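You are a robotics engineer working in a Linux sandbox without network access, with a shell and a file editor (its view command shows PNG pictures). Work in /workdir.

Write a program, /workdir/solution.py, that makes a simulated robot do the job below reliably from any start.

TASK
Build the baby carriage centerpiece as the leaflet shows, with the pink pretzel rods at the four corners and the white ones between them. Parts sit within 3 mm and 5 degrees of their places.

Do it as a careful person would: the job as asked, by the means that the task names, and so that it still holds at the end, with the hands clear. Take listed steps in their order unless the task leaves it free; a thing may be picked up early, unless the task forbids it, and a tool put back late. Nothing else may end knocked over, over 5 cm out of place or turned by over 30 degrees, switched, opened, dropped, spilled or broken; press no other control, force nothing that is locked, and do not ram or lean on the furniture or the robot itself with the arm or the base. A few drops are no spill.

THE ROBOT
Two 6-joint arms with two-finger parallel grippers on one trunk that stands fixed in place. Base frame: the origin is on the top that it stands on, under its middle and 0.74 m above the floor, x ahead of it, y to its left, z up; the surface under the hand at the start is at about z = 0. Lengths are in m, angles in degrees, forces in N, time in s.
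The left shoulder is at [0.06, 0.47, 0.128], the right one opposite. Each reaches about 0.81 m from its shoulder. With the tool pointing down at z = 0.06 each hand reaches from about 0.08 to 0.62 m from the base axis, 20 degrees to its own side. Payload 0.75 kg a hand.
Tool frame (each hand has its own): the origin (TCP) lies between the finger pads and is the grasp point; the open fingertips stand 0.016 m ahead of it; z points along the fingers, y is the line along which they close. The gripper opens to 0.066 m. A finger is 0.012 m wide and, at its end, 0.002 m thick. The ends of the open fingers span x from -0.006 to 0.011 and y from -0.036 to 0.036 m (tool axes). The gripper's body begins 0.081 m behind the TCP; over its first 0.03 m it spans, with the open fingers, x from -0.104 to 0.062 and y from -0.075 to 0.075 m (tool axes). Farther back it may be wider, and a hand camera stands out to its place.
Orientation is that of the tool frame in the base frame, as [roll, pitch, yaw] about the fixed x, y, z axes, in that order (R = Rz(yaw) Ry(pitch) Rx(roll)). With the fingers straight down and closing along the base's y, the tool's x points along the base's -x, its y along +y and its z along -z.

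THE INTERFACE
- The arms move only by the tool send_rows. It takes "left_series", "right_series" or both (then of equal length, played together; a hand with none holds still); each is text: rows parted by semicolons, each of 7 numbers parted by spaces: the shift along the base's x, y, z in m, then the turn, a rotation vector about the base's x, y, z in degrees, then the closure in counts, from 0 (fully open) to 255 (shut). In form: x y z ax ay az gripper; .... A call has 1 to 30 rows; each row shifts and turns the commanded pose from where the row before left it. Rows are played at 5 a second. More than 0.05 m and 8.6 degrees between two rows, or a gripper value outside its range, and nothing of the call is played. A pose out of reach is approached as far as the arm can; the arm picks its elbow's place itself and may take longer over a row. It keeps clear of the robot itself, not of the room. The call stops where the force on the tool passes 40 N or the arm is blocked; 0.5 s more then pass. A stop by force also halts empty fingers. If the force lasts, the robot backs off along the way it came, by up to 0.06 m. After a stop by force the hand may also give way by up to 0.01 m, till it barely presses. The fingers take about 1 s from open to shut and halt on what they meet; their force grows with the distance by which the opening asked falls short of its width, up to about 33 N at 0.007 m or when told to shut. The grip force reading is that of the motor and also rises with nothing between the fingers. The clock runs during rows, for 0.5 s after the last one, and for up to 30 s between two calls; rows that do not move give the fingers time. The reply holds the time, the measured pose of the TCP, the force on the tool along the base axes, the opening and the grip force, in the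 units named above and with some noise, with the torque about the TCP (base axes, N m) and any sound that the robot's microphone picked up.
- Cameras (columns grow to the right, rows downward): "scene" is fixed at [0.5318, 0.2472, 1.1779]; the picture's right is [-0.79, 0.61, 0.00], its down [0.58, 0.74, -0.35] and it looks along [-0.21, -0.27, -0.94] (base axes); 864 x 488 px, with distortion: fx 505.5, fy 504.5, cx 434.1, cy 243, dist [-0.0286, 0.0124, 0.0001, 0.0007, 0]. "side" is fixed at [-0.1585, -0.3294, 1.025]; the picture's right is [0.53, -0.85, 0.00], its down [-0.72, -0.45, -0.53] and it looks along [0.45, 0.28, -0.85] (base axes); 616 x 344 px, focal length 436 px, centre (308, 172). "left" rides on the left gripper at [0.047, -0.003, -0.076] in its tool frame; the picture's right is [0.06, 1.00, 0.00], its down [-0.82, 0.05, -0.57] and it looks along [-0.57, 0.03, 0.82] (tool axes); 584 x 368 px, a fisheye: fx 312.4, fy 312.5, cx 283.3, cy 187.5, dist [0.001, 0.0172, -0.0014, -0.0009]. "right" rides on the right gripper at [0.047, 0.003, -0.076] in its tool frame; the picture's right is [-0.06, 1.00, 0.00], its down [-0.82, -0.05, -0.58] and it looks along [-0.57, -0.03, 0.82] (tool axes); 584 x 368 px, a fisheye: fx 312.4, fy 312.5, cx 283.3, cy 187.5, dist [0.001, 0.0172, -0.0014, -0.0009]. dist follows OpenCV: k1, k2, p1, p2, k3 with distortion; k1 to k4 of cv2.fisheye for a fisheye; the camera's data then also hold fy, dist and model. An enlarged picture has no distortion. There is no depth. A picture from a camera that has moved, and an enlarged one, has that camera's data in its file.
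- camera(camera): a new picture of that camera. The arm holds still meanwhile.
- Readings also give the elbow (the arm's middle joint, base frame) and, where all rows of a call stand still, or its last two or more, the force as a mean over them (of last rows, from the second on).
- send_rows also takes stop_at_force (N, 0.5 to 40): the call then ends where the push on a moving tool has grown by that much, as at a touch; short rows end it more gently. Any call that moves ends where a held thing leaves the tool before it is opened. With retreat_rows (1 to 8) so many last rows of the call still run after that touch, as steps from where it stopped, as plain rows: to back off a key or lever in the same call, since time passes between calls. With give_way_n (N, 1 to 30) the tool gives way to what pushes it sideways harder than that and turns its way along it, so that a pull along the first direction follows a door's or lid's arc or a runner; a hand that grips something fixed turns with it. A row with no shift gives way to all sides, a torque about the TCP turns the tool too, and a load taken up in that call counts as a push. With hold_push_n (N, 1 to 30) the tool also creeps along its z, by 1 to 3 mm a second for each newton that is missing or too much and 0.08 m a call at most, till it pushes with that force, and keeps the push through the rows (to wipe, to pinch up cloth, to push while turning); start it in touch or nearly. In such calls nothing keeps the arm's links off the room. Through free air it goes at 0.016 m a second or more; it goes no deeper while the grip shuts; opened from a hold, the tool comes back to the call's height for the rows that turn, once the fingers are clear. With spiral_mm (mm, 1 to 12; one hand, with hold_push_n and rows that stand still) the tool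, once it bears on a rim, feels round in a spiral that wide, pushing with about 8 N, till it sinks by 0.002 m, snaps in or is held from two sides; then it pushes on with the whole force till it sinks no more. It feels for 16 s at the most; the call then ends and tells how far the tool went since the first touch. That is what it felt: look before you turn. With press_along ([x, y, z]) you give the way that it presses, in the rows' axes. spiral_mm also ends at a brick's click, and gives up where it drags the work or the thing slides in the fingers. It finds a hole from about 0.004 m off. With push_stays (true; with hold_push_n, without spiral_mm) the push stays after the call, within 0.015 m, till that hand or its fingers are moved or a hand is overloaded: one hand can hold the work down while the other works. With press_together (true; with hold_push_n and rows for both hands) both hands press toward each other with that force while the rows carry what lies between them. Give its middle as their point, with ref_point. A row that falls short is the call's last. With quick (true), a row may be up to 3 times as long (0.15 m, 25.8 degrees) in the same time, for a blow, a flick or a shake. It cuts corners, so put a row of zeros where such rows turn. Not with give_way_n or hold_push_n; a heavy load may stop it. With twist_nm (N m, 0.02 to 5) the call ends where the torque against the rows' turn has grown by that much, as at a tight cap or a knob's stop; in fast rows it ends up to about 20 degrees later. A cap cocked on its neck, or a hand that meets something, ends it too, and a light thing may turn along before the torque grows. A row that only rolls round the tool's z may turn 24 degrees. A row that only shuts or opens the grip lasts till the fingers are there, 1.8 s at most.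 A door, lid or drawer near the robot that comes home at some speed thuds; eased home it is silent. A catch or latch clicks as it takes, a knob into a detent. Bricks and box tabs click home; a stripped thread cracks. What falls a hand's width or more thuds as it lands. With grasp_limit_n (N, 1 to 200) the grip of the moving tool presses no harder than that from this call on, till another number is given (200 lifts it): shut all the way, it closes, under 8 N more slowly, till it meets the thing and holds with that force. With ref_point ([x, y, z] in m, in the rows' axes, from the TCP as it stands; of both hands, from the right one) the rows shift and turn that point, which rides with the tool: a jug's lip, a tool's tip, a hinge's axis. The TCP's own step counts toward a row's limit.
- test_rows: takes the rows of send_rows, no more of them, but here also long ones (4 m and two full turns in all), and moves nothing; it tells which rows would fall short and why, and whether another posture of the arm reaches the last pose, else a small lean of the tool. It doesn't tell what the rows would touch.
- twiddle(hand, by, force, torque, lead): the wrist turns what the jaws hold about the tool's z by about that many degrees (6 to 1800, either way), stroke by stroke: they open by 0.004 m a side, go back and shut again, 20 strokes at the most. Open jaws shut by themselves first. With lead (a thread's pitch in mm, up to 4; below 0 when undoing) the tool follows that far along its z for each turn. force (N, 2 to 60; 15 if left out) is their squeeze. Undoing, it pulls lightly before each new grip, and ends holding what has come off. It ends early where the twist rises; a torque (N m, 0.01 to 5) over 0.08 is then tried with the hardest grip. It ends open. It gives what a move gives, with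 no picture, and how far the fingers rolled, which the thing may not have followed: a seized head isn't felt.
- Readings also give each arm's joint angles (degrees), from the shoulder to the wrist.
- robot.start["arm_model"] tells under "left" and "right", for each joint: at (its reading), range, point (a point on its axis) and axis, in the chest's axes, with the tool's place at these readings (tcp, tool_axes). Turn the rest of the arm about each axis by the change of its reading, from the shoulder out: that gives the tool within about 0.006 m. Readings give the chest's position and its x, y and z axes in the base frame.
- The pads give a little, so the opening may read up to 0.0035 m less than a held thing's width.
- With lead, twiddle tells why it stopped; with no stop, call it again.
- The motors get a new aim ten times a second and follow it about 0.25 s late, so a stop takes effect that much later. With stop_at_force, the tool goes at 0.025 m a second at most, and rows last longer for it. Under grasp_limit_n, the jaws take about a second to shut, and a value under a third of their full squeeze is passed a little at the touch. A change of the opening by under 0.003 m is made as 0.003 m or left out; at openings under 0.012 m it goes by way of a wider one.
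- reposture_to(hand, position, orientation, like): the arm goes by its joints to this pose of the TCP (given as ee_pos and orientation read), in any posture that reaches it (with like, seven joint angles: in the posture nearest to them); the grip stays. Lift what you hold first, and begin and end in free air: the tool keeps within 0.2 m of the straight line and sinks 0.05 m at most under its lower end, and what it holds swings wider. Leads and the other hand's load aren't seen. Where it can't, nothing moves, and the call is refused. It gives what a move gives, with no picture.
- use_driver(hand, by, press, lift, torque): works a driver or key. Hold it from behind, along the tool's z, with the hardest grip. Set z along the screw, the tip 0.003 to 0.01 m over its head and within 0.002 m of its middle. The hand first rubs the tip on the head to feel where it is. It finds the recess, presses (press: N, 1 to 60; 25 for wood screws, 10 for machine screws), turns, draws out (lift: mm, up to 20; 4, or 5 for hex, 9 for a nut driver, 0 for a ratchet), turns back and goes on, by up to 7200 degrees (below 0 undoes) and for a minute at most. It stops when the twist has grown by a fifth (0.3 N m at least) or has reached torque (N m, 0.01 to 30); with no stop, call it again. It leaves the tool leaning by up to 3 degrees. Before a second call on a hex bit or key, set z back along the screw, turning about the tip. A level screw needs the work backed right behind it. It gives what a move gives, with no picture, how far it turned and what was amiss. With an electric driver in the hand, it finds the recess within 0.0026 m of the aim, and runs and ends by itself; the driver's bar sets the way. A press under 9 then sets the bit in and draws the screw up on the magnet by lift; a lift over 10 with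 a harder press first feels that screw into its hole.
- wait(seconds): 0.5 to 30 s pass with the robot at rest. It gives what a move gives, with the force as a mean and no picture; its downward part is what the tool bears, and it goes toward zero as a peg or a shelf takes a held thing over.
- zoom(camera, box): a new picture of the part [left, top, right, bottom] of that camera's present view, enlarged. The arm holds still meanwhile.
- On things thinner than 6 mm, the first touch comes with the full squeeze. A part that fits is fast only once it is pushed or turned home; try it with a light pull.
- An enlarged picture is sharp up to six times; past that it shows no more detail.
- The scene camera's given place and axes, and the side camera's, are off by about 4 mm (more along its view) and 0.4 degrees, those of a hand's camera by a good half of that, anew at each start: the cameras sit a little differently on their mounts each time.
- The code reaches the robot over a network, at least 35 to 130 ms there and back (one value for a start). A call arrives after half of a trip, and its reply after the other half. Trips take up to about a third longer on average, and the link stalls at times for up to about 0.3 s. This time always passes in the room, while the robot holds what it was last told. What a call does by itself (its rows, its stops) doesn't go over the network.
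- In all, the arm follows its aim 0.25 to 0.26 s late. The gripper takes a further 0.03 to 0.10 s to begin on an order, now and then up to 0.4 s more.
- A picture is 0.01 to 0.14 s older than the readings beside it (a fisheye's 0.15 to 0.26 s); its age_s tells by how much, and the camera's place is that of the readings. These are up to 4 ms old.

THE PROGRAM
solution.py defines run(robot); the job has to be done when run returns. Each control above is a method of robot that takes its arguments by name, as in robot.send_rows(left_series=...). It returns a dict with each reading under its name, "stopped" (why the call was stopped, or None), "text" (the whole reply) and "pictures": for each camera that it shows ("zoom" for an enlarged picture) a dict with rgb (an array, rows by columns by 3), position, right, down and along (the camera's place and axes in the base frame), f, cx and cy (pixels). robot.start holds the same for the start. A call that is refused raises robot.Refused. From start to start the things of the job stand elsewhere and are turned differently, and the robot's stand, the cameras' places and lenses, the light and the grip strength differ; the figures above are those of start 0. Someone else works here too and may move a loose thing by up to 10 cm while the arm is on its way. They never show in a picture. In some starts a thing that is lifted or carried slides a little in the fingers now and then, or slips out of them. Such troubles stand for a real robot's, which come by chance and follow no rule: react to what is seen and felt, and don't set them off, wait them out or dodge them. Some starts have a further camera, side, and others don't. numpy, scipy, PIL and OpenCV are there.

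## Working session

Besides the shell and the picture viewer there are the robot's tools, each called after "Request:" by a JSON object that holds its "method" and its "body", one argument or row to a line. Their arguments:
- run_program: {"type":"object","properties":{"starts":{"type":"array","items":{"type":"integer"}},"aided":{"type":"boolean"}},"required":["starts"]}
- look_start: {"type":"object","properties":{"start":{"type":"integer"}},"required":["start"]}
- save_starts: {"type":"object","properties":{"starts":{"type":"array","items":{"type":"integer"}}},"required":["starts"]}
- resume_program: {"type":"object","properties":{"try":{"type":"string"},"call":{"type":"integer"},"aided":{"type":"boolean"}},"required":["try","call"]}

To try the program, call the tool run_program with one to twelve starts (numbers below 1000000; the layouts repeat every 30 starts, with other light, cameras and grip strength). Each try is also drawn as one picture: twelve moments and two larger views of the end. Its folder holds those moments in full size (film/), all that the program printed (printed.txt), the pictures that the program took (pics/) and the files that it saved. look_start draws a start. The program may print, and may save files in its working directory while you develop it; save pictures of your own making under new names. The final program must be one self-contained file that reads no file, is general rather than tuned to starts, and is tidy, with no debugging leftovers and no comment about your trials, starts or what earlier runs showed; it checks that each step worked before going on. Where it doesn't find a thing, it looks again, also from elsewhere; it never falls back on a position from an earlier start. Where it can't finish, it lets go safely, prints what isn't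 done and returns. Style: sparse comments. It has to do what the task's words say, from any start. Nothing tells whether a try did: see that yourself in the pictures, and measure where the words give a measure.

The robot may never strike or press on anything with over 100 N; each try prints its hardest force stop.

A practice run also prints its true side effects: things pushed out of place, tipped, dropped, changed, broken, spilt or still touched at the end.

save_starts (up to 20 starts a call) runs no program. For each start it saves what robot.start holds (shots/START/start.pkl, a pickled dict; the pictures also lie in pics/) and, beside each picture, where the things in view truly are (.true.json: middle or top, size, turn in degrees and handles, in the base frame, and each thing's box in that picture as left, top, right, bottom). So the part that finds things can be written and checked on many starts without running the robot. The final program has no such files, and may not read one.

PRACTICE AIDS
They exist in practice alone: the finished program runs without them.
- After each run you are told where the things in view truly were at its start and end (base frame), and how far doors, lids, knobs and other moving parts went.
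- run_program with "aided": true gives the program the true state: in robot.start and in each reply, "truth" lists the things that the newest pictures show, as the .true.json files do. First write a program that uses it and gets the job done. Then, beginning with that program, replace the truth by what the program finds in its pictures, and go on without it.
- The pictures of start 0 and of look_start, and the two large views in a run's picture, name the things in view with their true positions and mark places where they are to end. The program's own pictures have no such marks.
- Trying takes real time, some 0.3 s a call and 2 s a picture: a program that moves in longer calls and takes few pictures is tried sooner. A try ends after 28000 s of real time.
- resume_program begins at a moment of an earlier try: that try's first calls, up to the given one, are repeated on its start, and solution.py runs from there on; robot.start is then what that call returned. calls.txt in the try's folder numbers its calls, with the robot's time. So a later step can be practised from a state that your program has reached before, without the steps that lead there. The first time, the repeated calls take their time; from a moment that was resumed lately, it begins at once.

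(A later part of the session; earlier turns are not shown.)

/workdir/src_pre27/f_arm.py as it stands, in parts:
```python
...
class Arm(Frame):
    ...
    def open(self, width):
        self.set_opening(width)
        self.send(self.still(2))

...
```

```bash
cd /workdir && cat src/h_world.py
```

```text
# ---------------------------------------------------------------- looking

ON_TABLE = spread(8, 8, 0.1, 0.03, 0.03, 5)
PER_PICTURE = spread(1.5, 1.5, 1.5, 0.01, 0.01, 0.01)
PARKED = np.array([0, -50, 115, 0, 105, 0]) * DEG


class World:
    """The robot, the things around it and what is known of their poses."""

    def __init__(self, robot):
        self.robot, self.belief, self.things, self.templates = robot, Belief(), [], {}
        self.arms = {side: Arm(robot, self.belief, side) for side in SHOULDER}
        self.cameras = {side: arm.camera for side, arm in self.arms.items()}
        self.lenses = {name: View(pic) for name, pic in robot.start['pictures'].items()}
        self.fixed = [name for name in ('scene', 'side') if name in self.lenses]
        for name in self.fixed:
            stand = Frame(self.belief, None, self.lenses[name].T, spread(4, 4, 7, 0.4, 0.4, 0.4))
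            self.cameras[name] = Frame(self.belief, stand, np.eye(4), PER_PICTURE)
        self.kitchen = self.add(UNSEEN_KITCHEN, None, np.eye(4), spread(0, 40, 0, 0, 0, 0))

    def other(self, arm):
        return next(a for a in self.arms.values() if a is not arm)

    def add(self, kind, parent, local, cov):
        self.things.append(Thing(self.belief, kind, parent, local, cov))
        return self.things[-1]

    def all_of(self, *kinds):
        return [t for t in self.things if t.kind in kinds]

    def masks(self, arm, q=None):
        frames = chain(arm.side, arm.joints if q is None else q)
        links = Shape()
        for a, b, r in ((1, 2, 0.06), (2, 4, 0.042)):
            links.tube(frames[a][:3, 3], frames[b][:3, 3], r, ROBOT, weight=0)
        return [(hand_mask(arm.width), frames[-1]), (links, np.eye(4))]

    def scenery(self, but=()):
        return ([(t.kind.shape, t.T) for t in self.things if t not in but]
                + [m for arm in self.arms.values() for m in self.masks(arm)])

    def hand(self, arm, width=None):
        balls = hand_balls(arm.width if width is None else width)
        return np.r_[balls, carried(arm.held.kind, arm.held.local)] if arm.held else balls

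    def room(self, arm, but=(), alone=False):
        other = self.other(arm)
        balls = arm_balls(other.side, other.joints, self.hand(other)) + (0, 0, 0, 0.02)
        return Room([(t.kind, t.T) for t in self.things if t not in but and t is not arm.held], None if alone else balls)

    def try_travel(self, arm, goal):
        """Takes an arm to a posture if there is a free way; returns whether there was."""
        router, path = Router(arm.side, self.hand(arm), self.room(arm)), []
        corners = router.route(arm.joints, goal)
        if corners is None:
            return False
        for a, b in zip(corners, corners[1:]):
            tight = min(router.free(a), router.free(b)) < 0.018
            line = joint_line(arm.side, a, b, 0.025 if tight else 0.04 if arm.held else 0.05)
            path += line[:-1] + [0.3 * line[-2 % len(line)] + 0.7 * b, b]
        if arm.follow(path):
            raise Failed(f'the {arm.side} arm was stopped on its way')
        return True

    def travel(self, arm, goal):
        if not self.try_travel(arm, goal):
            self.park(self.other(arm))
            if not self.try_travel(arm, goal):
                raise Failed(f'there is no free way for the {arm.side} arm')

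    def park(self, arm):
        return np.abs(arm.joints - PARKED).max() < 6 * DEG or self.try_travel(arm, PARKED + arm.offset * (0, 0, 0, 1, 1, 1))

    def park_both(self):
        return all([self.park(arm) for arm in 2 * list(self.arms.values())][2:])

    def in_sight(self, name, things):
        """The points on some things' edges that a camera should see now; None if there are hardly any."""
        lens = self.lenses[name]
        lens.T = self.cameras[name].T
        points = np.concatenate([apply(t.T, Edges(t.kind.shape, t.T, lens, self.scenery([t]), 6).P) for t in things])
        return points if len(points) > 5 else None

    def picture(self, name, points=None, margin=0.0):
        """A whole picture, or one enlarged to the given points."""
        lens, camera = self.lenses[name], self.cameras[name]
        if name in self.fixed:
            # What the hands have measured never quite agrees with a far camera.
            camera.reset(camera.parent, np.eye(4), PER_PICTURE)
        lens.T = camera.T
        if points is None:
            reply = self.robot.camera(camera=name)
            view = View(reply['pictures'][name])
        else:
            uv = np.clip(lens.pixels(points), 0, lens.size)
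            middle = (uv.min(0) + uv.max(0)) / 2
            size = np.ptp(uv, axis=0) + 2 * margin * lens.f / np.linalg.norm(points.mean(0) - lens.T[:3, 3])
            shape = np.ones(2) if name in self.arms else lens.size / lens.size[0]
            size = shape * np.clip((size / shape).max(), lens.size[0] / 6, (lens.size / shape).min())
            corner = np.clip(middle - size / 2, 0, lens.size - size)
            reply = self.robot.zoom(camera=name, box=np.r_[corner, corner + size].astype(int).tolist())
            view = View(reply['pictures']['zoom'])
        for side, arm in self.arms.items():
            if side == name:
                arm.note(ik(name, view.T @ inv(arm.mount), arm.q))
            elif side + '_ee_pos' in reply:
                arm.read(reply)
        view.name, view.T = name, camera.T
        return view

    def model(self, thing, with_load):
        """A thing's shape, with or without what stands on it, and all that may hide it."""
        load = [t for t in self.things if t is not thing and t.rides_on(thing)] if with_load else []
        shape = Shape().add(thing.kind.shape) if load else thing.kind.shape
        for t in load:
            shape.add(t.kind.shape, inv(thing.T) @ t.T, 0.6)
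        return shape, self.scenery([thing] + load)

    def see(self, view, thing, with_load=False, least=0.45):
        """Fits a thing near where it is believed to be and takes the result in; None if it is hardly in view, else its support."""
        camera, (shape, others) = self.cameras[view.name], self.model(thing, with_load)
        view.T, T = camera.T, thing.T
        cov = 2 * self.belief.doubt(camera, thing) + spread(0.3, 0.3, 0.3, 0.15, 0.15, 0.15)
        e = Edges(shape, T, view, others, step=12)
        if len(e.P) < 4:
            return None
        blur = e.blur(cov)
        starts = [T] + [S for _, S in (shift_search(shape, T, view, min(blur * 1.2, 150), others, 3) if blur > 12 else [])]
        reach = min(blur, max(12, blur * 0.4)) * np.median(e.depth) / view.f
        fit = max((Fit(shape, start, [view], cov, others, reach, T) for start in starts), key=lambda f: f.support * f.count ** 0.2)
        trace('fit', view, thing, fit, shape, others, blur)
        if fit.count >= 10 and fit.support >= least:
            self.belief.observe(camera, thing, fit.info, fit.pull)
            return fit.support
        return 0.0 if fit.count >= 40 else None

    def rethink(self, views, thing, with_load=False, guesses=None, within=1.5 * MM):
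        """Searches all the views together for a thing that may have moved unnoticed; returns whether it had."""
        (shape, others), T, play = self.model(thing, with_load), thing.T, thing.play()
        starts = [(S, within) for S in guesses or ()]
        draws = np.random.default_rng(0).multivariate_normal(np.zeros(6), play, 10)
        for view in views:
            view.T = self.cameras[view.name].T
            e = Edges(shape, T, view, others, step=12)
            if len(e.P) > 8 and not guesses:
                pixels = np.clip(e.blur(play) * 0.6, 12, 100)
                found = cheapest([(-score, S) for d in np.r_[[np.zeros(6)], draws, -draws]
                                  for score, S in shift_search(shape, T @ twist(d), view, pixels, others)], 3)
                starts += [(S, reach) for _, S in found for reach in mm(2, 5)[:len(views)]]
        cov = 2 * self.belief.doubt(self.cameras[views[0].name], thing) + spread(0.3, 0.3, 0.3, 0.15, 0.15, 0.15)
        here = Fit(shape, T, views, cov, others, 1 * MM)
        fits = [Fit(shape, S, views, cov + play, others, reach, S if guesses else T) for S, reach in starts]
        best = max([f for f in fits if f.count > max(0.6 * here.count, 30)], key=lambda f: f.support, default=here)
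        trace('rethink', thing.kind.name, len(views), here.support, best.support, untwist(inv(T) @ best.T) / np.r_[[MM] * 3, [DEG] * 3])
        if best.support < max(0.52, here.support + (0.1 if len(views) > 1 else 0.18)):
            return False
        trace('JUMPED')
        thing.local = thing.local @ inv(T) @ best.T
        thing.loosen(0.1 * play)
        return any([self.see(view, thing, with_load) for view in views])

    def slipped(self, views, thing):
        """Searches for a held thing that has slid and swung between the pads; returns whether it had."""
        pad = thing.parent.T @ pose(PAD)
        down = unit(pad[2, :3] * (-1, 0, -1))
        guesses = [pad @ turn(EY, swung * DEG) @ pose(slid * MM * down) @ inv(pad) @ thing.T
                   for slid in range(0, 40, 9) for swung in range(-36, 37, 12)]
        return any(self.rethink([view], thing, guesses=guesses, within=5 * MM) for view in views[::-1])

    def find(self, view, thing, with_load=False, least=0.45):
        """Like see, but searches more widely where the fit is poor."""
        support = self.see(view, thing, with_load, least)
        return 1.0 if support is not None and support < 0.6 and self.rethink([view], thing, with_load) else support

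    def calibrate_mount(self, arm):
        view = self.lenses[arm.side]
        view.T = arm.camera.T
        shape, cov = finger_outline(arm.width), 2 * self.belief.doubt(arm.camera, arm)
        fit = max((Fit(shape, T, [view], cov, (), 3 * MM, arm.T) for _, T in shift_search(shape, arm.T, view, 24, (), 4)),
                  key=lambda f: f.support)
        if fit.support > 0.4:
            self.belief.observe(arm.camera, arm, fit.info, fit.pull)

    def whole(self, kind):
        """A thing's shape with all that stands on it."""
        shape = Shape().add(kind.shape)
        known = self.all_of(kind) if kind in (CHASSIS, *STOCK) else []
        for base in known:
            for t in self.things:
                if t is not base and t.rides_on(base):
                    shape.add(t.kind.shape, inv(base.T) @ t.T)
        for part, T in () if known else STOCK.get(kind, ()):
            shape.add(part.shape, T)
        return shape

    def locate(self, kind, ground, rests, but=(), was=None):
        """Searches for a kind of thing on the table and checks the likely places in enlarged pictures."""
        shape, name, likely = self.whole(kind), ground.view.name, []
        drift = self.cameras[name].T @ inv(ground.eye)
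        for rest in rests:
            template = Template(Shape().add(shape, rest))
            likely += [(score, drift @ T @ rest, rest) for score, T in ground.search(template, 8)]
        known = [t for t in self.things if t not in but and t is not self.kitchen]
        room, middles = Room([(t.kind, t.T) for t in known if not t.parent]), [apply(t.T, t.kind.middle) for t in known]

        def vacant(T, rest):
            middle = apply(T, kind.middle)
            foot = np.r_[middle[:2], 0.01 if kind.at_rest(rest) else middle[2], 0]
            return room.clearance(foot[None], table=False) > -0.009 and all(np.linalg.norm(middle - m) > 0.02 for m in middles)

        likely = [c for c in sorted(likely, key=lambda c: -c[0]) if vacant(*c[1:])]
        others, best = self.scenery(but), (0.0, None)
        for _ in range(4):
            if not likely or best[0] > 0.75:
                break
            view = self.picture(name, apply(likely[0][1], shape.corners()), 0.025)
            here = [np.linalg.norm(apply(c[1], kind.middle) - apply(likely[0][1], kind.middle)) < 0.04 for c in likely]
            for _, T, rest in [c for c, near in zip(likely, here) if near][:4]:
                lean = 0.6 if kind.at_rest(rest) else 6
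                cov = moved_cov(spread(4, 4, 5, lean, lean, 4), pose(kind.middle, rest[:3, :3].T) if lean > 1 else inv(rest))
                fit = Fit(shape, T, [view], cov, others, 5 * MM)
                fit = Fit(shape, fit.T, [view], cov, others, 2.5 * MM)
                trace('locate', view, kind, fit, shape, others, 0)
                merit = fit.support - (0 if was is None else 0.02 * gap(was, fit.T)[1])
                if fit.count > 25 and merit > best[0]:
                    best = merit, (fit, rest, view)
            likely = [c for c, near in zip(likely, here) if not near]
        return best

    def settle_on_table(self, thing, fit, rest, view):
        """Takes in a fresh fit of a thing, and that it lies on the table."""
        thing.rest, thing.seat, thing.home = rest, None, False
        thing.reset(None, fit.T, np.eye(6) * 0.02 ** 2)
        self.belief.observe(self.cameras[view.name], thing, fit.info, np.zeros(6))
        level = thing.T @ inv(rest)
        miss = untwist(inv(thing.T) @ flat(level[0, 3], level[1, 3], yaw_of(level)) @ rest)
        loose = 0.1 if thing.steady else 2.0 if thing.kind.at_rest(rest) else 8.0
        info = np.linalg.inv(moved_cov(spread(1e3, 1e3, loose, loose, loose, 1e3), inv(rest)))
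        self.belief.observe(None, thing, info, info @ miss)

    def outlooks(self, low, high):
        """Pictures of a patch of the table: from the fixed cameras, then from the hands at several places."""
        self.park_both()
        for name in self.fixed:
            yield Ground(self.picture(name), low, high)
        xs, ys = (np.linspace(a, b, 2 * int((b - a) / 0.35) + 3)[1::2] for a, b in zip(low, high))
        for focus in [np.array([x, y, 0]) for x in xs for y in ys]:
            for arm in sorted(self.arms.values(), key=lambda a: np.linalg.norm(SHOULDER[a.side] - focus)):
                if not arm.held and self.go_look(arm, focus[None], (0.36, 0.44), 65):
                    yield Ground(self.picture(arm.side), np.maximum(low, focus[:2] - 0.25), np.minimum(high, focus[:2] + 0.25))
                    self.park(arm)
                    break

    def go_look(self, arm, keys, distances, height, room=None, scenery=None, taste=lambda out: 0):
        """Takes a hand camera to where it sees the key points, best from about the given height in degrees."""
        room, focus = room or self.room(arm), keys.mean(0)
        scenery = scenery or [(t.kind.shape, t.T) for t in self.things]
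        options = list(viewpoints(arm.side, arm.mount, focus, distances))
        here = apply(inv(arm.camera.T), focus)
        if unit(here) @ unit((0, -0.3, 1)) > 0.95 and 0.85 * min(distances) < np.linalg.norm(here) < 1.15 * max(distances):
            options.append((-2.0, arm.joints, arm.camera.T[:3, 3]))
        if not options:
            return False
        eyes = np.array([eye for _, _, eye in options])
        hidden = np.mean([cast_all(scenery, key, unit(eyes - key))[0] < np.linalg.norm(eyes - key, axis=1) for key in keys], 0)
        scores = [0.25 * cost + 4 * h + 0.15 * np.abs(q - arm.joints).sum() + taste(unit(eye - focus))
                  + ((np.arcsin(unit(eye - focus)[2]) / DEG - height) / 25) ** 2 for (cost, q, eye), h in zip(options, hidden)]
        hand, tried, arm.closure = self.hand(arm, OPEN), 0, 0
        for k in np.argsort(scores):
            q = options[k][1]
            if room.clearance(arm_balls(arm.side, q, hand)) > 0.025:
                trace('vantage', arm.side, options[k][2] - focus, 'hidden', float(hidden[k]), 'score', float(scores[k]))
                tried += 1
                if options[k][0] < 0 or self.try_travel(arm, q):
                    return True
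                if tried > 3:
                    break
        return False

    def glances(self, thing, standing=True, targets=None):
        """Enlarged pictures of a thing, or of some things on it: from the cameras as they stand, then from new places."""
        def outline():
            return np.concatenate([apply(t.T, t.kind.points) for t in targets])

        targets = targets or [thing]
        shown = {name: len(points) for name in self.cameras if standing and (points := self.in_sight(name, targets)) is not None}
        for name in sorted(shown, key=lambda n: -shown[n]):
            yield self.picture(name, outline(), 0.035)
        middle = (outline().min(0) + outline().max(0)) / 2
        keys, used = (middle + outline()[::len(outline()) // 6]) / 2, []
        for arm in 2 * sorted(self.arms.values(), key=lambda a: np.linalg.norm(SHOULDER[a.side] - middle)):
            scenery = [(t.kind.shape, t.T) for t in self.things if t not in targets] + self.masks(self.other(arm))
            if not arm.held and self.go_look(arm, keys, (0.2, 0.26, 0.32), 45, None, scenery,
                                             lambda out: 6 * sum(max(out @ u - 0.7, 0) for u in used)):
                used.append(unit(arm.camera.T[:3, 3] - middle))
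                yield self.picture(arm.side, outline(), 0.035)

    def confirm(self, thing):
        thing.loosen(thing.play())
        return any(self.see(view, thing.root, True) and self.see(view, thing, least=0.53) for view in self.glances(thing))

    def redness(self, view, rod):
        view.T = self.cameras[view.name].T
        eye = view.T[:3, 3]
        spots = apply(rod.T, np.random.default_rng(0).uniform((-3, -3, 55), (3, 3, 125), (400, 3)) * MM)
        rays, uv = unit(spots - eye), view.pixels(spots)
        bare = cast_all(self.scenery([rod]), eye, rays)[0] > np.linalg.norm(spots - eye, axis=1)
        rgb = sample(view.rgb, uv)[bare & view.inside(uv)] + 8.0
        rgb = rgb[rgb.max(1) < 258]
        return np.median(np.log(rgb[:, 0] / rgb[:, 1])) if len(rgb) > 50 else np.nan

    def sort_rods(self):
        """Tells the four pink rods from the four white ones by how they compare within each picture."""
        rods, rack, votes = self.all_of(WHITE_ROD), self.all_of(ROD_RACK)[0], np.zeros(8)
        for view in self.glances(rack, targets=rods):
            if not self.find(view, rack, True):
                continue
            red = np.array([self.redness(view, rod) for rod in rods])
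            trace('redness', view.name, red)
            if np.isfinite(red).sum() > 4:
                low, high = np.nanmin(red), np.nanmax(red)
                votes += np.nan_to_num((red - (low + high) / 2) / max(high - low, 0.2))
            if np.ptp(np.sort(votes)[3:5]) > 1:
                break
        trace('votes', votes)
        if np.ptp(np.sort(votes)[3:5]) < 0.4:
            raise Missing(rack)
        for k in np.argsort(votes)[4:]:
            rods[k].kind = PINK_ROD

    def survey_kitchen(self, view):
        """Measures how the table, and with it the wall and the counter, stand to the robot."""
        (shape, others), camera = self.model(self.kitchen, False), self.cameras[view.name]
        view.T = camera.T
        fits = [Fit(shape, shift(y=y), [view], spread(0.1, 5, 7, 0.4, 0.4, 0.4), others, 8 * MM) for y in np.arange(-0.035, 0.07, 0.01)]
        best = max(fits, key=lambda f: f.support * f.count ** 0.2)
        trace('kitchen', view.name, best.T[1, 3] / MM, best.support, best.count, np.array([f.support for f in fits]))
        if best.support > 0.65 and best.count > 40:
            self.kitchen.kind, self.kitchen.local = KITCHEN, shift(y=best.T[1, 3])
            self.belief.observe(camera, self.kitchen, np.diag([0, (4 * MM) ** -2, 0, 0, 0, 0]), np.zeros(6))

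    def survey(self):
        missing = [LEAFLET, CHASSIS, PANEL_RACK, ROD_RACK, DECK, HOOD, HANDLE]
        for count, ground in enumerate(self.outlooks((0, -0.62), (0.78, 0.55))):
            for kind in list(missing):
                support, found = self.locate(kind, ground, kind.rests)
                trace('survey', ground.view.name, kind.name, round(support, 2))
                if support < (0.55 if count + 1 < len(self.fixed) else 0.47):
                    continue
                thing = self.add(kind, None, found[0].T, ON_TABLE)
                for part, T in STOCK.get(kind, ()):
                    self.add(part, thing, T, spread(0.6, 0.6, 0.3, 2, 2, 1))
                self.settle_on_table(thing, *found)
                missing.remove(kind)
            if self.kitchen.kind is UNSEEN_KITCHEN and ground.view.name in self.fixed:
                self.survey_kitchen(ground.view)
            if not missing:
                return
        raise Failed('not found: ' + ', '.join(kind.name for kind in missing))

    def perches(self, thing):
        """Poses in which a thing that fell may have come to lie: leaning on something, or on top of it."""
        kind = thing.kind
        leaning = [turn(axis, a * DEG) @ kind.rests[0] for axis in (EX, -EX, EY, -EY)[:1 if kind is WHEEL else 4] for a in (15, 32, 50, 70, 88)]
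        tops = {round(t.T[2, 3] + t.kind.boxes[0, 2, 1], 3) for t in self.all_of(CHASSIS, DECK, *STOCK) if gap(t.T, thing.T)[0] < 0.25}
        return ([shift(z=-Shape().add(kind.shape, R).corners()[:, 2].min()) @ R for R in leaning]
                + [shift(z=z) @ kind.rests[0] for z in tops])

    def refind(self, thing):
        """Finds a thing that was moved on the table, or fell."""
        load, was, kind = [t for t in self.things if t.rides_on(thing)], thing.T, thing.kind
        middle, bulky, best = apply(was, kind.middle)[:2], kind in (CHASSIS, *STOCK), (0.47, None)
        patches = [(np.maximum(middle - reach, (-0.1, -0.62)), np.minimum(middle + reach, (0.75, 0.62)))
                   for reach in ((0.16, 0.34) if thing.setbacks < 3 else (0.34, 1.0)[thing.setbacks % 2:])]
        for ground in (ground for patch in patches for ground in self.outlooks(*patch)):
            sightings = [best, self.locate(kind, ground, kind.rests, load, was)]
            if sightings[1][0] < 0.6 and not bulky:
                sightings.append(self.locate(kind, ground, self.perches(thing), load))
            best = max(sightings, key=lambda sighting: sighting[0])
            trace('refind', ground.view.name, kind.name, np.array([s[0] for s in sightings]))
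            if best[0] > (0.47 if bulky else 0.6):
                break
        if not best[1]:
            raise Failed(f'the {kind.name} cannot be found')
        self.settle_on_table(thing, *best[1])
        trace('moved by', untwist(inv(was) @ thing.T) / np.r_[[MM] * 3, [DEG] * 3])

    def census(self):
        """Checks with the fixed cameras that nothing on the table was moved."""
        for thing in [t for t in self.things if not t.parent and t.kind not in FIXTURES]:
            views = (self.picture(name, apply(thing.T, self.whole(thing.kind).corners()), 0.02)
                     for name in self.fixed if self.in_sight(name, [thing]) is not None)
            seen = []
            if not any(seen.append(self.find(view, thing, True)) or seen[-1] for view in views) and 0 in seen:
                trace('census', thing.kind.name, seen)
                raise Missing(thing)
```

```bash
cd /workdir && ./py tmp/t75.py $(ls runs | grep -E '^02[46]_start') > tmp/w.txt 2>&1; python3 - <<'EOF'
import re,collections
import numpy as np
rows=[]
for l in open('/workdir/tmp/w.txt'):
    m=re.match(r'(\S+) (\d+) out +([-\d.]+) clear +([-\d.]+) ball (\d+).*wide-in (\w+) tilt (\d+) in hand \[([^\]]*)\] dz ([-\d.]+)',l)
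    if m: rows.append((m[1],float(m[3]),float(m[4]),m[6],int(m[7]),[float(x) for x in m[8].split()],float(m[9])))
print(len(rows))
for w in('True','False'):
    o=np.array([r[1] for r in rows if r[3]==w]);print(w,len(o),np.histogram(o,[-9,0.5,1.2,2,2.7,4.5,30])[0])
    for lo,hi in((0,40),(40,50),(50,90)):
        o=np.array([r[1] for r in rows if r[3]==w and lo<=r[4]<hi]);print('   tilt',lo,len(o),np.histogram(o,[-9,0.5,1.2,2,2.7,4.5,30])[0])
    for lo,hi in((-9,2.5),(2.5,3.5),(3.5,4.5),(4.5,20)):
        o=np.array([r[1] for r in rows if r[3]==w and lo<=r[5][0]<hi]);print('   x',lo,len(o),np.histogram(o,[-9,0.5,1.2,2,2.7,4.5,30])[0])
EOF
grep -n "WHEEL\b" src/c_parts.py; sed -n '/^def wheel/,/^$/p' src/c_parts.py
```

```text
154
True 92 [23 24 16 12 14  3]
   tilt 0 51 [18 12  7  5  9  0]
   tilt 40 30 [ 1 11  4  6  5  3]
   tilt 50 11 [4 1 5 1 0 0]
   x -9 19 [3 3 4 1 6 2]
   x 2.5 11 [3 1 4 2 0 1]
   x 3.5 36 [10 12  4  3  7  0]
   x 4.5 26 [7 8 4 6 1 0]
False 62 [43 16  2  0  1  0]
   tilt 0 2 [1 1 0 0 0 0]
   tilt 40 59 [42 14  2  0  1  0]
   tilt 50 1 [0 1 0 0 0 0]
   x -9 16 [12  3  1  0  0  0]
   x 2.5 24 [16  7  0  0  1  0]
   x 3.5 16 [9 6 1 0 0 0]
   x 4.5 6 [6 0 0 0 0 0]
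233:CHASSIS, DECK, WHEEL, HOOD, HANDLE, SIGN = chassis_kind(), deck_kind(), wheel_kind(), hood_kind(), handle_kind(), sign_kind()
246:    + [(WHEEL, pose(mm(x, y, 35.3))) for y in (-173, -128) for x in (-45, 45)],
265:WHEEL_STEPS = {b: (WHEEL, [Seat(CHASSIS, pose(mm(a * 56, b * 56, 30)), 22, way=b * EY) for a in SIDES]) for b in SIDES}
def wheel_kind():
    s = Shape().tube(mm(0, -5, 0), mm(0, 5, 0), 0.0275, TEAL, rings=(0.5, 0.5))
    for b in SIDES:
        s.tube(mm(0, b * 5, 0), mm(0, b * 5.96, 0), 0.0275, TEAL, rings=(0, 1), r_end=0.02655)
        s.tube(mm(0, b * 5, 0), mm(0, b * 5.98, 0), 0.0215, COATING, rings=(0, 1))
        s.tube(mm(0, b * 5, 0), mm(0, b * 6, 0), 0.0099, DOWEL, rings=(0, 1))
        s.hole(mm(0, b * 6, 0), EY, 0.0055, 0.7)
    spins = [np.eye(4)] + around(EY, 30)
    grasps = [g for S in spins for g in pinches((0, 0, 0), S[:3, 0], -S[:3, 2], 55, leanings(35, 45, 55), best=42, depth=7)]
    spare = [g for S in spins for g in pinches((0, 0, 0), S[:3, 0], -S[:3, 2], 55, leanings(58, 75), cost=1, best=58, depth=2)]
    return Kind('wheel', s, [(-27.5, 27.5, -6, 6, -15, 15), (-15, 15, -6, 6, -27.5, 27.5), (-23, 23, -6, 6, -23, 23)],
                grasps, spins[1:] + [turn(EZ, np.pi) @ S for S in spins], [shift(z=0.006) @ UPRIGHT], EY, spare=spare)
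```

```bash
cd /workdir && cat src/c_parts.py
```

```text
# ---------------------------------------------------------------- the parts

def mm(*values):
    return np.array(values, float) * MM


SIDES = (1, -1)
QUADRANTS = [(a, b) for a in SIDES for b in SIDES]
UPRIGHT = turn(EX, np.pi / 2)
PAD, EYE = mm(3, 0, 8), mm(47, 0, -76)
OPEN = 0.0659


class Kind:
    """A kind of thing: its looks, collision boxes (mm), grasps, symmetries, poses at rest and the grip that it bears (N).

    Spare grasps are for when it lies or stands in an awkward way.
    """

    def __init__(self, name, shape, boxes, grasps=(), turns=(), rests=(np.eye(4),), spin=None, tips=((0, 0, 0),),
                 squeeze=200, spare=(), grid=0.02):
        self.name, self.shape, self.grasps, self.rests, self.spin = name, shape, list(grasps), rests, spin
        self.tips, self.squeeze, self.spare = mm(*tips), squeeze, list(spare)
        self.turns = [np.eye(4), *turns]
        self.boxes = np.sort(np.array(boxes, float).reshape(-1, 3, 2), 2) * MM
        grids = [np.meshgrid(*[np.linspace(a, b, int((b - a) / grid) + 2) for a, b in box]) for box in self.boxes]
        self.points = np.concatenate([np.stack(g, -1).reshape(-1, 3) for g in grids])
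        self.middle = (self.points.min(0) + self.points.max(0)) / 2
        self.from_above = sorted((g for g in self.grasps + self.spare if (rests[0] @ g.T)[2, 2] < -0.5
                                  and abs((rests[0] @ g.T)[2, 1]) < 0.1), key=lambda g: g.cost)[:24]

    def at_rest(self, T):
        return any(T is rest for rest in self.rests)


class Grasp:
    """A tool pose in a part's frame, the width that the fingers meet and how much it is disliked."""

    def __init__(self, T, width, cost, play=0.015):
        self.T, self.width, self.cost = T, width, cost
        self.opening = min(width + play, OPEN)


def pinches(point, closing, along, width, tilts, cost=0.0, best=0, depth=8, play=15):
    """Grasps that close along one axis, the tool leaning about it; the tips go depth mm beyond the point."""
    return [Grasp(tool_pose(mm(*point), rot(np.multiply(closing, t * DEG)) @ along, np.multiply(closing, s))
                  @ pose(-mm(3.5, 0, 16 - depth)), width * MM, cost + ((abs(t) - best) / 45) ** 2, play * MM)
            for t in tilts for s in SIDES]


def leanings(*angles):
    return sorted({s * a for a in angles for s in SIDES})


def around(axis, step):
    return [turn(axis, a * DEG) for a in range(step, 360, step)]


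def peg(shape, foot, tip, r, chamfer):
    foot, tip = mm(*foot), mm(*tip)
    neck = tip - unit(tip - foot) * chamfer * MM
    shape.tube(foot, neck, r * MM, DOWEL).tube(neck, tip, r * MM, DOWEL, rings=(0, 1), r_end=(r - chamfer) * MM)


def slotted_block(shape, x, low, top):
    shape.box(mm(x - 11, x + 11), mm(-9, 9), mm(low, top), DOWEL)
    shape.box(mm(x - 4.5, x + 4.5), mm(-2.5, 2.5), mm(top - 0.1, top + 0.02), DARK)


def chassis_kind():
    s = Shape().box(mm(-95, 95), mm(-48, 48), mm(37, 45), WOOD).box(mm(-82, 82), mm(-40, 40), mm(0, 37), WOOD)
    boxes, grasps = [(-95, 95, -48, 48, 37, 45), (-82, 82, -40, 40, 0, 37)], []
    post = mm((77, 30), (83.5, 30), (83.5, 35), (88.5, 35), (88.5, 30), (95, 30), (95, 48), (77, 48), (77, 41.5),
              (82, 41.5), (82, 36.5), (77, 36.5))
    for a, b in QUADRANTS:
        for x0, x1, y0, y1 in mm((77, 95, 41.5, 48), (82, 95, 36.5, 41.5), (77, 95, 35, 36.5), (77, 83.5, 30, 35),
                                 (88.5, 95, 30, 35)):
            s.box((a * x0, a * x1), (b * y0, b * y1), mm(45, 100), WOOD, weight=0)
        for u, v in zip(post * (a, b), np.roll(post * (a, b), -1, 0)):
            s.lines += [(np.r_[u, 0.1], np.r_[v, 0.1], 1), (np.r_[u, 0.045], np.r_[u, 0.1], 1)]
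        peg(s, (a * 89, b * 42, 100), (a * 89, b * 42, 112), 3.5, 1.3)
        s.tube(mm(a * 56, b * 40, 30), mm(a * 56, b * 50, 30), 0.009, DOWEL)
        peg(s, (a * 56, b * 50, 30), (a * 56, b * 72, 30), 4, 1.1)
        boxes += [(a * 77, a * 95, b * 30, b * 48, 45, 100), (a * 85.5, a * 92.5, b * 38.5, b * 45.5, 100, 112),
                  (a * 52, a * 60, b * 40, b * 72, 26, 34)]
        for closing in (EX, EY):
            grasps += pinches((a * 86, b * 39, 91), closing, -EZ, 18, leanings(0, 20, 40), depth=14)
    return Kind('chassis', s, boxes, grasps, around(EZ, 180))


ROD_HOLES = [(x, y) for x in (-18, 20, 58) for y in (-34, 0, 34) if (x, y) != (20, 0)]


def deck_kind():
    s = Shape().box(mm(-100, 100), mm(-52, 52), mm(0, 26), WHITE)
    for a, b in QUADRANTS:
        s.hole(mm(a * 89, b * 42, 26), EZ, 0.004)
    for b in SIDES:
        s.hole(mm(89, b * 20, 26), EZ, 0.00375)
    for x, y in ROD_HOLES:
        s.hole(mm(x, y, 26), EZ, 0.0065)
    for x in (-80, -52):
        peg(s, (x, 0, 26), (x, 0, 37.5), 4, 1.2)
    slotted_block(s, 20, 26, 52)
    grasps = (pinches((20, 0, 43), EX, -EZ, 22, leanings(0, 15, 30, 45), depth=12)
              + pinches((20, 0, 43), EY, -EZ, 18, leanings(0, 15, 30, 45), cost=0.6, depth=12))
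    return Kind('deck', s, [(-100, 100, -52, 52, 0, 26), (9, 31, -9, 9, 26, 52), (-84, -48, -4, 4, 26, 38)], grasps,
                tips=[(a * 89, b * 42, 0) for a, b in QUADRANTS])


def panel_kind(name, half):
    s = Shape().box(mm(-half, half), mm(-2.1, 2.1), mm(0, 54), PINK)
    grasps = pinches((0, 0, 46), EY, -EZ, 4, leanings(0, 15, 30, 45), depth=16)
    return Kind(name, s, [(-half, half, -2, 2, 0, 54)], grasps, around(EZ, 180),
                [shift(z=0.002) @ UPRIGHT], tips=[(a * half, 0, 0) for a in SIDES])


def wheel_kind():
    s = Shape().tube(mm(0, -5, 0), mm(0, 5, 0), 0.0275, TEAL, rings=(0.5, 0.5))
    for b in SIDES:
        s.tube(mm(0, b * 5, 0), mm(0, b * 5.96, 0), 0.0275, TEAL, rings=(0, 1), r_end=0.02655)
        s.tube(mm(0, b * 5, 0), mm(0, b * 5.98, 0), 0.0215, COATING, rings=(0, 1))
        s.tube(mm(0, b * 5, 0), mm(0, b * 6, 0), 0.0099, DOWEL, rings=(0, 1))
        s.hole(mm(0, b * 6, 0), EY, 0.0055, 0.7)
    spins = [np.eye(4)] + around(EY, 30)
    grasps = [g for S in spins for g in pinches((0, 0, 0), S[:3, 0], -S[:3, 2], 55, leanings(35, 45, 55), best=42, depth=7)]
    spare = [g for S in spins for g in pinches((0, 0, 0), S[:3, 0], -S[:3, 2], 55, leanings(58, 75), cost=1, best=58, depth=2)]
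    return Kind('wheel', s, [(-27.5, 27.5, -6, 6, -15, 15), (-15, 15, -6, 6, -27.5, 27.5), (-23, 23, -6, 6, -23, 23)],
                grasps, spins[1:] + [turn(EZ, np.pi) @ S for S in spins], [shift(z=0.006) @ UPRIGHT], EY, spare=spare)


def hood_kind():
    s = Shape()

    def arc(r, a):
        return np.c_[0.03 - r * np.sin(a), r * np.cos(a)]

    for y in (mm(-28.7, -24.9), mm(24.9, 28.7)):
        s.prism(np.r_[mm((30, 0)), arc(0.0599, np.linspace(0, np.pi / 2, 9))], *y, PINK, UPRIGHT, creases=False)
        s.lines += [(mm(30, v, 0), mm(30, v, 60), 1) for v in y / MM]
    a = np.linspace(0, 82, 6) * DEG
    for i in range(5):
        s.prism(np.r_[arc(0.06, a[i:i + 2]), arc(0.056, a[i:i + 2][::-1])], -0.0249, 0.0249, PINK if i % 2 else WHITE, UPRIGHT)
    s.box(mm(-30, 30), mm(-24.9, 24.9), mm(0, 8.1), PINK).hole(mm(16, 0, 8.1), EZ, 0.005)
    grasps = pinches((7, 0, 26), EY, -EZ, 58, leanings(0, 15, 30, 45))
    spare = [g for point, depth in (((7, 0, 26), 8), ((14, 0, 44), 6), ((-12, 0, 16), 6))
             for g in pinches(point, EY, -EZ, 58, leanings(0, 15, 30, 45, 60, 75, 90), cost=1, depth=depth)]
    return Kind('hood', s, [(-30, 30, -29, 29, 0, 35), (-18, 30, -29, 29, 35, 60)], grasps, tips=[(-12, 0, 0), (16, 0, 0)],
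                rests=[np.eye(4), shift(z=0.03) @ turn(EY, np.pi / 2)], spare=spare)


def handle_kind():
    grip = np.array([22.3, 0, 70.5])
    s = Shape().tube(mm(*grip) - mm(0, 26.7, 0), mm(*grip) + mm(0, 26.7, 0), 0.008, TEAL)
    for y in (-20, 20):
        s.tube(mm(0, y, 0), mm(0, y, 1.2), 0.00225, DOWEL, rings=(1, 0), r_end=0.00345)
        s.tube(mm(0, y, 1.2), mm(0, y, 42.2), 0.00345, DOWEL, rings=(0, 0))
        s.tube(mm(0, y, 42.2), mm(grip[0], y, grip[2]), 0.00345, DOWEL, rings=(0, 0))
    grasps = pinches(grip, EY, -EZ, 54, leanings(0, 15, 28, 40, 52, 68) + [-85, -100], depth=4)
    for R in (rot(EY * -a * DEG) for a in (45, 68, 93, 115)):
        grasps += pinches(grip, R[:, 0], -R[:, 2], 16, leanings(0, 20, 40), cost=3, depth=3)
    for y in (-20, 20):
        grasps += pinches((0, y, 36), EY, -EZ, 7, (-40, -54, -68, -85, -100), cost=2, depth=5)
    spare, knee = [], np.array([0, 0, 42.2])
    for point, axis in (((0, 0, 22), EZ), ((0, 0, 35), EZ), (0.65 * knee + 0.35 * grip, unit(grip - knee))):
        for y, roll in ((y, roll) for y in (-20, 20) for roll in leanings(0, 12, 24, 36, 48)):
            closing = rot(axis * roll * DEG) @ EY
            spare += pinches(np.add(point, (0, y, 0)), closing, np.cross(closing, axis), 7, leanings(0, 12, 24, 36, 48, 60),
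                             cost=3 + (roll / 45) ** 2, depth=4, play=10)
    boxes = [(-4, 4, b * 16, b * 24, 0, 46) for b in SIDES] + [(0, 20, b * 16, b * 24, 44, 64) for b in SIDES]
    # It lies on its grip and its feet, or the feet are propped up on something.
    rests = [shift(z=0.008 - apply(R, mm(*grip))[2]) @ R for R in (turn(EY, a * DEG) for a in (68.5, 92))]
    return Kind('handle', s, boxes + [(15, 30, -27, 27, 63, 78)], grasps, rests=rests, tips=[(0, -20, 0), (0, 20, 0)], spare=spare)


def rod_kind(name, paint):
    r, low, top = 0.0074, 0.0483, 0.1232
    s = Shape().tube(mm(0, 0, 0), (0, 0, low), 0.0056, CRUST, rings=(1, 0)).tube((0, 0, low), (0, 0, top), r, COATING, rings=(0, 0))
    for z, a, coat, ring in ((low, np.linspace(0, -0.71, 3), COATING, 3), (top, np.linspace(0, 1.45, 5), paint, 1)):
        for u, v in zip(a, a[1:]):
            s.tube((0, 0, z + r * np.sin(u)), (0, 0, z + r * np.sin(v)), r * np.cos(u), coat, rings=(0, ring), r_end=r * np.cos(v))
    closings = [(np.cos(a), np.sin(a), 0) for a in np.arange(0, 180, 15) * DEG]
    grasps = [g for c in closings for g in pinches((0, 0, 118), c, -EZ, 15, leanings(0, 15, 30, 45), best=8, depth=10)]
    spare = [g for c in closings for g in pinches((0, 0, 116), c, -EZ, 15, leanings(52, 64, 77, 90), 2, best=50, depth=3, play=9)]
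    for g in grasps:
        end_on = unit(apply(g.T, EYE))[2] > np.cos(10 * DEG)
        g.cost = 3 * g.cost + 1.5 * end_on
    return Kind(name, s, [(-7.2, 7.2, -7.2, 7.2, 0, 131)], grasps, around(EZ, 15), [shift(z=r) @ turn(EY, np.pi / 2)], EZ,
                squeeze=5, spare=spare)


def sign_kind():
    s = Shape().box(mm(-4, 4), mm(-2, 2), mm(0, 125), WOOD)
    t = np.linspace(0, np.pi, 21)
    half = np.c_[16 * np.sin(t) ** 3, 13 * np.cos(t) - 5 * np.cos(2 * t) - 2 * np.cos(3 * t) - np.cos(4 * t)]
    half = half * 0.0018125 + (0, 0.1484)
    for a in SIDES:
        rim = half * (a, 1)
        for piece in (rim[2:15], np.r_[rim[[2, 14, 16]], [(0, rim[16, 1]), (0, rim[2, 1])]], rim[[16, 18, 2]]):
            piece = piece[ConvexHull(piece).vertices]
            s.prism(piece, -0.0035, 0.0035, PINK, UPRIGHT, weight=0)
        s.lines += [((u[0], y, u[1]), (v[0], y, v[1]), 1) for u, v in zip(rim[2:18], rim[3:]) for y in (-0.0035, 0.0035)]
    grasps = pinches((0, 0, 142), EY, -EZ, 7, leanings(0, 15, 30, 45, 60, 75), best=20, depth=4)
    return Kind('sign', s, [(-4, 4, -2, 2, 0, 125), (-29, 29, -3.5, 3.5, 125, 170)], grasps, around(EZ, 180),
                [shift(z=0.002) @ turn(EX, 89.3 * DEG)], squeeze=10,
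                spare=pinches((0, 0, 156), EX, -EZ, 58, leanings(62, 75, 90), best=50, depth=0))


def rod_rack_kind():
    s = Shape().box(mm(-56, 116), mm(-122.5, 29.5), mm(0, 26), BOARD)
    slotted_block(s, 0, 26, 52)
    for y in (22, -18):
        s.hole(mm(70.5, y, 26), EZ, 0.00375)
    return Kind('rod rack', s, [(-56, 116, -122.5, 29.5, 0, 26), (-11, 11, -9, 9, 26, 52)])


def leaflet_kind():
    s = Shape().prism(mm((0, 0), (148, 0), (148, 257)), -0.21, 0.21, WHITE, UPRIGHT)
    return Kind('leaflet', s, [(x, 152, -212, 212, -20, (x + 20) * 1.74) for x in range(-2, 130, 16)])


def kitchen_kind(counter, wall):
    """The counter to the right and the wall to the left, given where each may begin (mm)."""
    s = Shape().box(mm(330, 900), mm(-1100, -573), mm(146, 182), COATING, weight=0)
    s.box(mm(-100, 750), mm(-598, 598), mm(-30, 0), BOARD, weight=0)
    s.lines += [(mm(x, y, z), mm(720, y, z), 1) for x, y, z in ((-50, -598, 0), (-50, 598, 0), (330, -573, 182), (330, -573, 146))]
    return Kind('kitchen', s, [(210, 1200, -900, counter, 0, 190), (190, 1200, -900, counter - 35, 0, 225), (-600, 1200, wall, 900, 0, 1500)],
                grid=1)


CHASSIS, DECK, WHEEL, HOOD, HANDLE, SIGN = chassis_kind(), deck_kind(), wheel_kind(), hood_kind(), handle_kind(), sign_kind()
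LONG_PANEL, END_PANEL = panel_kind('long panel', 81.5), panel_kind('end panel', 34.5)
WHITE_ROD, PINK_ROD = rod_kind('white rod', WHITE), rod_kind('pink rod', PINK)
ROD_RACK, LEAFLET = rod_rack_kind(), leaflet_kind()
HEART = mm(0, 0, 155)
CAGES = [pinches(HEART / MM, closing, -EZ, width, leanings(0, 15, 30, 45, 60), best=15, depth=depth)
         for closing, width, depth in ((EX, 58, 2), (EY, 7, 9))]
KITCHEN, UNSEEN_KITCHEN = kitchen_kind(-570, 592), kitchen_kind(-515, 572)
FIXTURES = LEAFLET, KITCHEN, UNSEEN_KITCHEN
PANEL_RACK = Kind('panel rack', Shape().box(mm(-100, 100), mm(-193, 50.5), mm(0, 19.5), BOARD), [(-100, 100, -193, 51, 0, 20)])

STOCK = {
    PANEL_RACK: [(LONG_PANEL, pose(mm(0, y, 8))) for y in (-26, 26)] + [(END_PANEL, pose(mm(x, -78, 8))) for x in (-50, 50)]
    + [(WHEEL, pose(mm(x, y, 35.3))) for y in (-173, -128) for x in (-45, 45)],
    ROD_RACK: [(SIGN, pose(mm(0, 0, 28)))] + [(WHITE_ROD, pose(mm(x, y, 8))) for y in (-54.5, -98.5) for x in (-30, 10, 50, 90)],
}


class Seat:
    """A part's place on the chassis or the deck: how far it slides in, from how far out it has to come (mm), and which way."""

    def __init__(self, base, T, stroke, headroom=0, way=EZ):
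        self.base, self.T, self.stroke, self.headroom, self.way = base, T, stroke * MM, headroom * MM, way


def rod_seats(corner):
    return [Seat(DECK, pose(mm(x, y, 6)), 20, 60) for x, y in ROD_HOLES if (x != 20 and y != 0) == corner]


BODY_STEPS = [(LONG_PANEL, [Seat(CHASSIS, pose(mm(0, b * 39, 45)), 55) for b in SIDES]),
              (END_PANEL, [Seat(CHASSIS, flat(a * 0.086, 0, np.pi / 2, 0.045), 55) for a in SIDES])]
DECK_STEP = DECK, [Seat(CHASSIS, pose(mm(0, 0, 100)), 12)]
WHEEL_STEPS = {b: (WHEEL, [Seat(CHASSIS, pose(mm(a * 56, b * 56, 30)), 22, way=b * EY) for a in SIDES]) for b in SIDES}
TOP_STEPS = [(HOOD, [Seat(DECK, pose(mm(-68, 0, 26)), 11.5, 46)]),
             (HANDLE, [Seat(DECK, pose(mm(89, 0, 5)), 21)]),
             (WHITE_ROD, rod_seats(False)),
             (PINK_ROD, rod_seats(True)),
             (SIGN, [Seat(DECK, pose(mm(20, 0, 26)), 26, 105)])]


# ---------------------------------------------------------------- the robot's body

def finger_ring(b, width, z, pad=0.0):
    s = (0.0155 - z) / 0.041
    x0, x1, y0, y1 = mm(-1.1, 8.9, -0.1, 1.3) + s * mm(-14.8, 7.9, 4.1, 18.9) + pad * np.array([-1, 1, -0.3, 1])
    return np.array([(x, b * (width / 2 + y), z + pad) for x, y in ((x0, y0), (x1, y0), (x1, y1), (x0, y1))])


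def finger_outline(width):
    s = Shape()
    for b in SIDES:
        tip, root = finger_ring(b, width, 0.0155), finger_ring(b, width, -0.0255)
        s.frustum(tip, root, FINGER, 0)
        s.lines += [(tip[0], tip[1], 1), (tip[1], tip[2], 1), (tip[0], root[0], 1), (tip[2], root[2], 1)]
    return s


def hand_mask(width):
    """The gripper as something that hides the view."""
    s = Shape()
    for b in SIDES:
        middle = finger_ring(b, width, -0.0255, 0.0008)
        y0, y1 = b * (width / 2 + 0.007), b * (width / 2 + 0.034)
        s.frustum(finger_ring(b, width, 0.0155, 0.0008), middle, ROBOT, 0)
        s.frustum(middle, np.array([(-0.03, y0, -0.062), (0.031, y0, -0.062), (0.031, y1, -0.062), (-0.03, y1, -0.062)]), ROBOT, 0)
        s.box(mm(-24, 24), (y0, y1), mm(-85, -62), ROBOT, weight=0)
    s.box(mm(-42, 27), mm(-77, 77), mm(-132, -80), ROBOT, weight=0)
    s.box(mm(-106, -40), mm(-23, 23), mm(-150, -78), ROBOT, weight=0)
    s.box(mm(25, 64), mm(-14, 14), mm(-125, -84), ROBOT, weight=0)
    return s.tube(mm(0, 0, -225), mm(0, 0, -130), 0.042, ROBOT, weight=0)


BODY = mm(*[(x, y, -104, 27) for x in (-17, 4) for y in (-54, -27, 0, 27, 54)], (50, 0, -80, 17), (42, 0, -104, 22),
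          (-55, 0, -122, 28), (-78, 0, -103, 31), (-72, 0, -130, 28), (0, 0, -145, 42), (0, 0, -175, 42), (0, 0, -205, 45))


def hand_balls(width):
    """Balls (x, y, z, radius) that cover the fingers, and after them the gripper's body."""
    balls = []
    for z, x0, x1, y, r in mm((14, 0, 8, 1.2, 1.5), (9, -1.5, 8, 2.6, 2.3), (2, -3, 8.5, 4.6, 3.6), (-7, -4.5, 8.5, 7, 5.3),
                              (-18, -6.5, 8.5, 10, 7.5), (-32, -10, 11, 14, 10), (-48, -15, 17, 18, 13), (-65, -15, 17, 20, 14)):
        balls += [(x, b * (width / 2 + y), z, r) for x in np.linspace(x0, x1, 3) for b in SIDES]
    return np.r_[balls, BODY]
```

```bash
cd /workdir && cat tmp/fake.py | head -120; cat tmp/devhead.py | head -60; cat tmp/x_job.py; cat tmp/sum.sh
```

```text
"""kinematic dry run of the whole job"""
from dev import *
import dev, time
from t_search import truth
class Fake:
    class Refused(Exception): pass
    def __init__(s,n): s.start=pickle.load(open(f'shots/{n}/start.pkl','rb'))
def follow(s,path,free=True): s.q=np.array(path[-1])-s.offset; s.width=s.width if s.closure==255 else OPEN*(1-s.closure/255)
Arm.follow=follow; Arm.resync=lambda s:setattr(s,'astray',False)
def op(s,w): s.set_opening(w); s.width=min(w,OPEN)
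Arm.open=op
def world(n):
    Builder.build.__globals__['trace']=lambda *a:0
    w=Builder(Fake(n));tr=truth(n)
    for k,T in tr.items():
        if k is HANDLE: T=T@pose(-apply(k.rests[0],k.middle)*(1,1,0))@k.rests[0]
        if k is HANDLE and n==13: T=flat(.211,-.434,97*DEG,.019)@turn(EY,93*DEG)@pose(-HANDLE.middle)
        t=w.add(k,None,T,ON_TABLE);t.rest=k.rests[0]
        for p,S in STOCK.get(k,()): w.add(p,t,S,ON_TABLE)
    v=w.lenses['scene'];v.name='scene';w.survey_kitchen(v)
    for t in np.random.default_rng(n).permutation(w.all_of(WHITE_ROD))[:4]: t.kind=PINK_ROD
    for a in w.arms.values(): a.q=PARKED.copy()
    return w
def dry(n,verbose=False):
    w=world(n);t0=time.time();o=[]
    if len(w.things)<24: print(n,'incomplete',[t.kind.name for t in w.things if not t.parent]);return
    def tr(what,*a):
        if what=='shove': o.append(f'<{a[2][0]} {a[3][:4]} {a[0][0]:.2f},{a[0][1]:.2f},{a[1]:.0f}>')
        if what=='plan': o.append(f'{a[0][0]}{a[1][0]}{a[2]:.1f}')
        if what=='detour': o.append(f'[detour {a[0][:4]} {a[1]:.1f} {a[2]:.1f}]')
        if what=='TROUBLE':
            o.append('!'+a[0][-34:])
            if sum(x[0]=='!' for x in o)>2: raise KeyboardInterrupt
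        if verbose and what in('vantage',): o.append(f'(h{a[3]:.1f})')
    Builder.build.__globals__['trace']=tr
    ci=w.close_in
    def close_in(arm,thing,grasp):
        def shut(l): arm.width=grasp.width;arm.closure=255;return arm.width
        arm.shut=shut;ci(arm,thing,grasp)
    w.close_in=close_in;w.picture=lambda *a:1;w.rethink=lambda *a,**k:False;w.see=lambda *a,**k:1.0;w.doubt=lambda *a:0;w.in_sight=lambda *a:np.zeros((9,3))
    w.survey,w.calibrate_mount=lambda:0,lambda a:0
    try: w.build(); o.append('parked' if w.park_both() else 'NOPARK')
    except (Failed,KeyboardInterrupt) as e: o.append('FAILED')
    print(n,f'{time.time()-t0:.0f}s',*o,flush=True);return w
if __name__=='__main__':
    for n in map(int,sys.argv[1:]): dry(n)


# ================= development only
import pickle, time, os
LOG = []; OUT = open('trace.txt', 'w', buffering=1)
class Spy:
    def __init__(s, robot): s.robot, s.start, s.Refused, s.n, s.clock = robot, robot.start, robot.Refused, 0, 0
    def __getattr__(s, name):
        def call(**kw):
            s.n += 1
            r = getattr(s.robot, name)(**kw)
            s.clock = r.get('clock', s.clock)
            LOG.append(('call', s.n, name, kw, {k: v for k, v in r.items() if k != 'pictures'}))
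            if r.get('stopped'): print(s.n, 'STOPPED', r['stopped'][:90], file=OUT)
            return r
        return call
SPY = [None]; WORLD = [None]
def trace(what, *a):
    n = SPY[0].n
    if what in ('fit', 'locate'):
        view, thing, fit, shape, others, blur = a
        w = WORLD[0]
        LOG.append((what, n, dict(cam=view.name, camT=view.T.copy(), kind=getattr(thing, 'kind', thing).name, idx=w.things.index(thing) if what == 'fit' else -1,
            prior=thing.T.copy() if what == 'fit' else None, T=fit.T, support=fit.support, count=fit.count, blur=blur, info=getattr(fit, 'info', None), pull=getattr(fit, 'pull', None),
            things=[(t.kind.name, t.T.astype(np.float32)) for t in w.things],
            arms={k: (x.q.copy(), x.offset.copy(), x.width, x.camera.local.copy()) for k, x in w.arms.items()})))
    elif what == 'log':
        LOG.append((a[0], n, a[1:]))
    else:
        with np.printoptions(precision=2, suppress=True, linewidth=200):
            print(n, f'{SPY[0].clock:.0f}s', what, *[round(x, 2) if isinstance(x, float) else x for x in a], file=OUT)
_init = World.__init__
def _init2(self, robot):
    WORLD[0] = self; _init(self, robot)
World.__init__ = _init2
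_read = Arm.read
def _read2(self, reply):
    before = self.q.copy(); _read(self, reply)
    LOG.append(('arm', SPY[0].n, self.side, before, self.q.copy(), None if self.aim is None else self.aim.copy(), self.held.kind.name if self.held else None))
Arm.read = _read2
main = run
def run(robot):
    SPY[0] = Spy(robot); t0 = time.time()
    try: main(SPY[0])
    finally:
        pickle.dump(LOG, open('log.pkl', 'wb')); print(f'real {time.time()-t0:.0f}s cpu {time.process_time():.0f}s calls {SPY[0].n}')
#!/bin/bash
for d in runs/$1_start*; do echo -n "${d#runs/}: "; grep -E " plan | shove |TROUBLE|touch up|detour|STOPPED" $d/trace.txt | awk '{printf "%s:%s ", $1,($3=="plan"?substr($4,1,2):substr($3,1,5))}'; echo; grep TROUBLE $d/trace.txt | cut -c1-90 | head -${2:-6}; done
```

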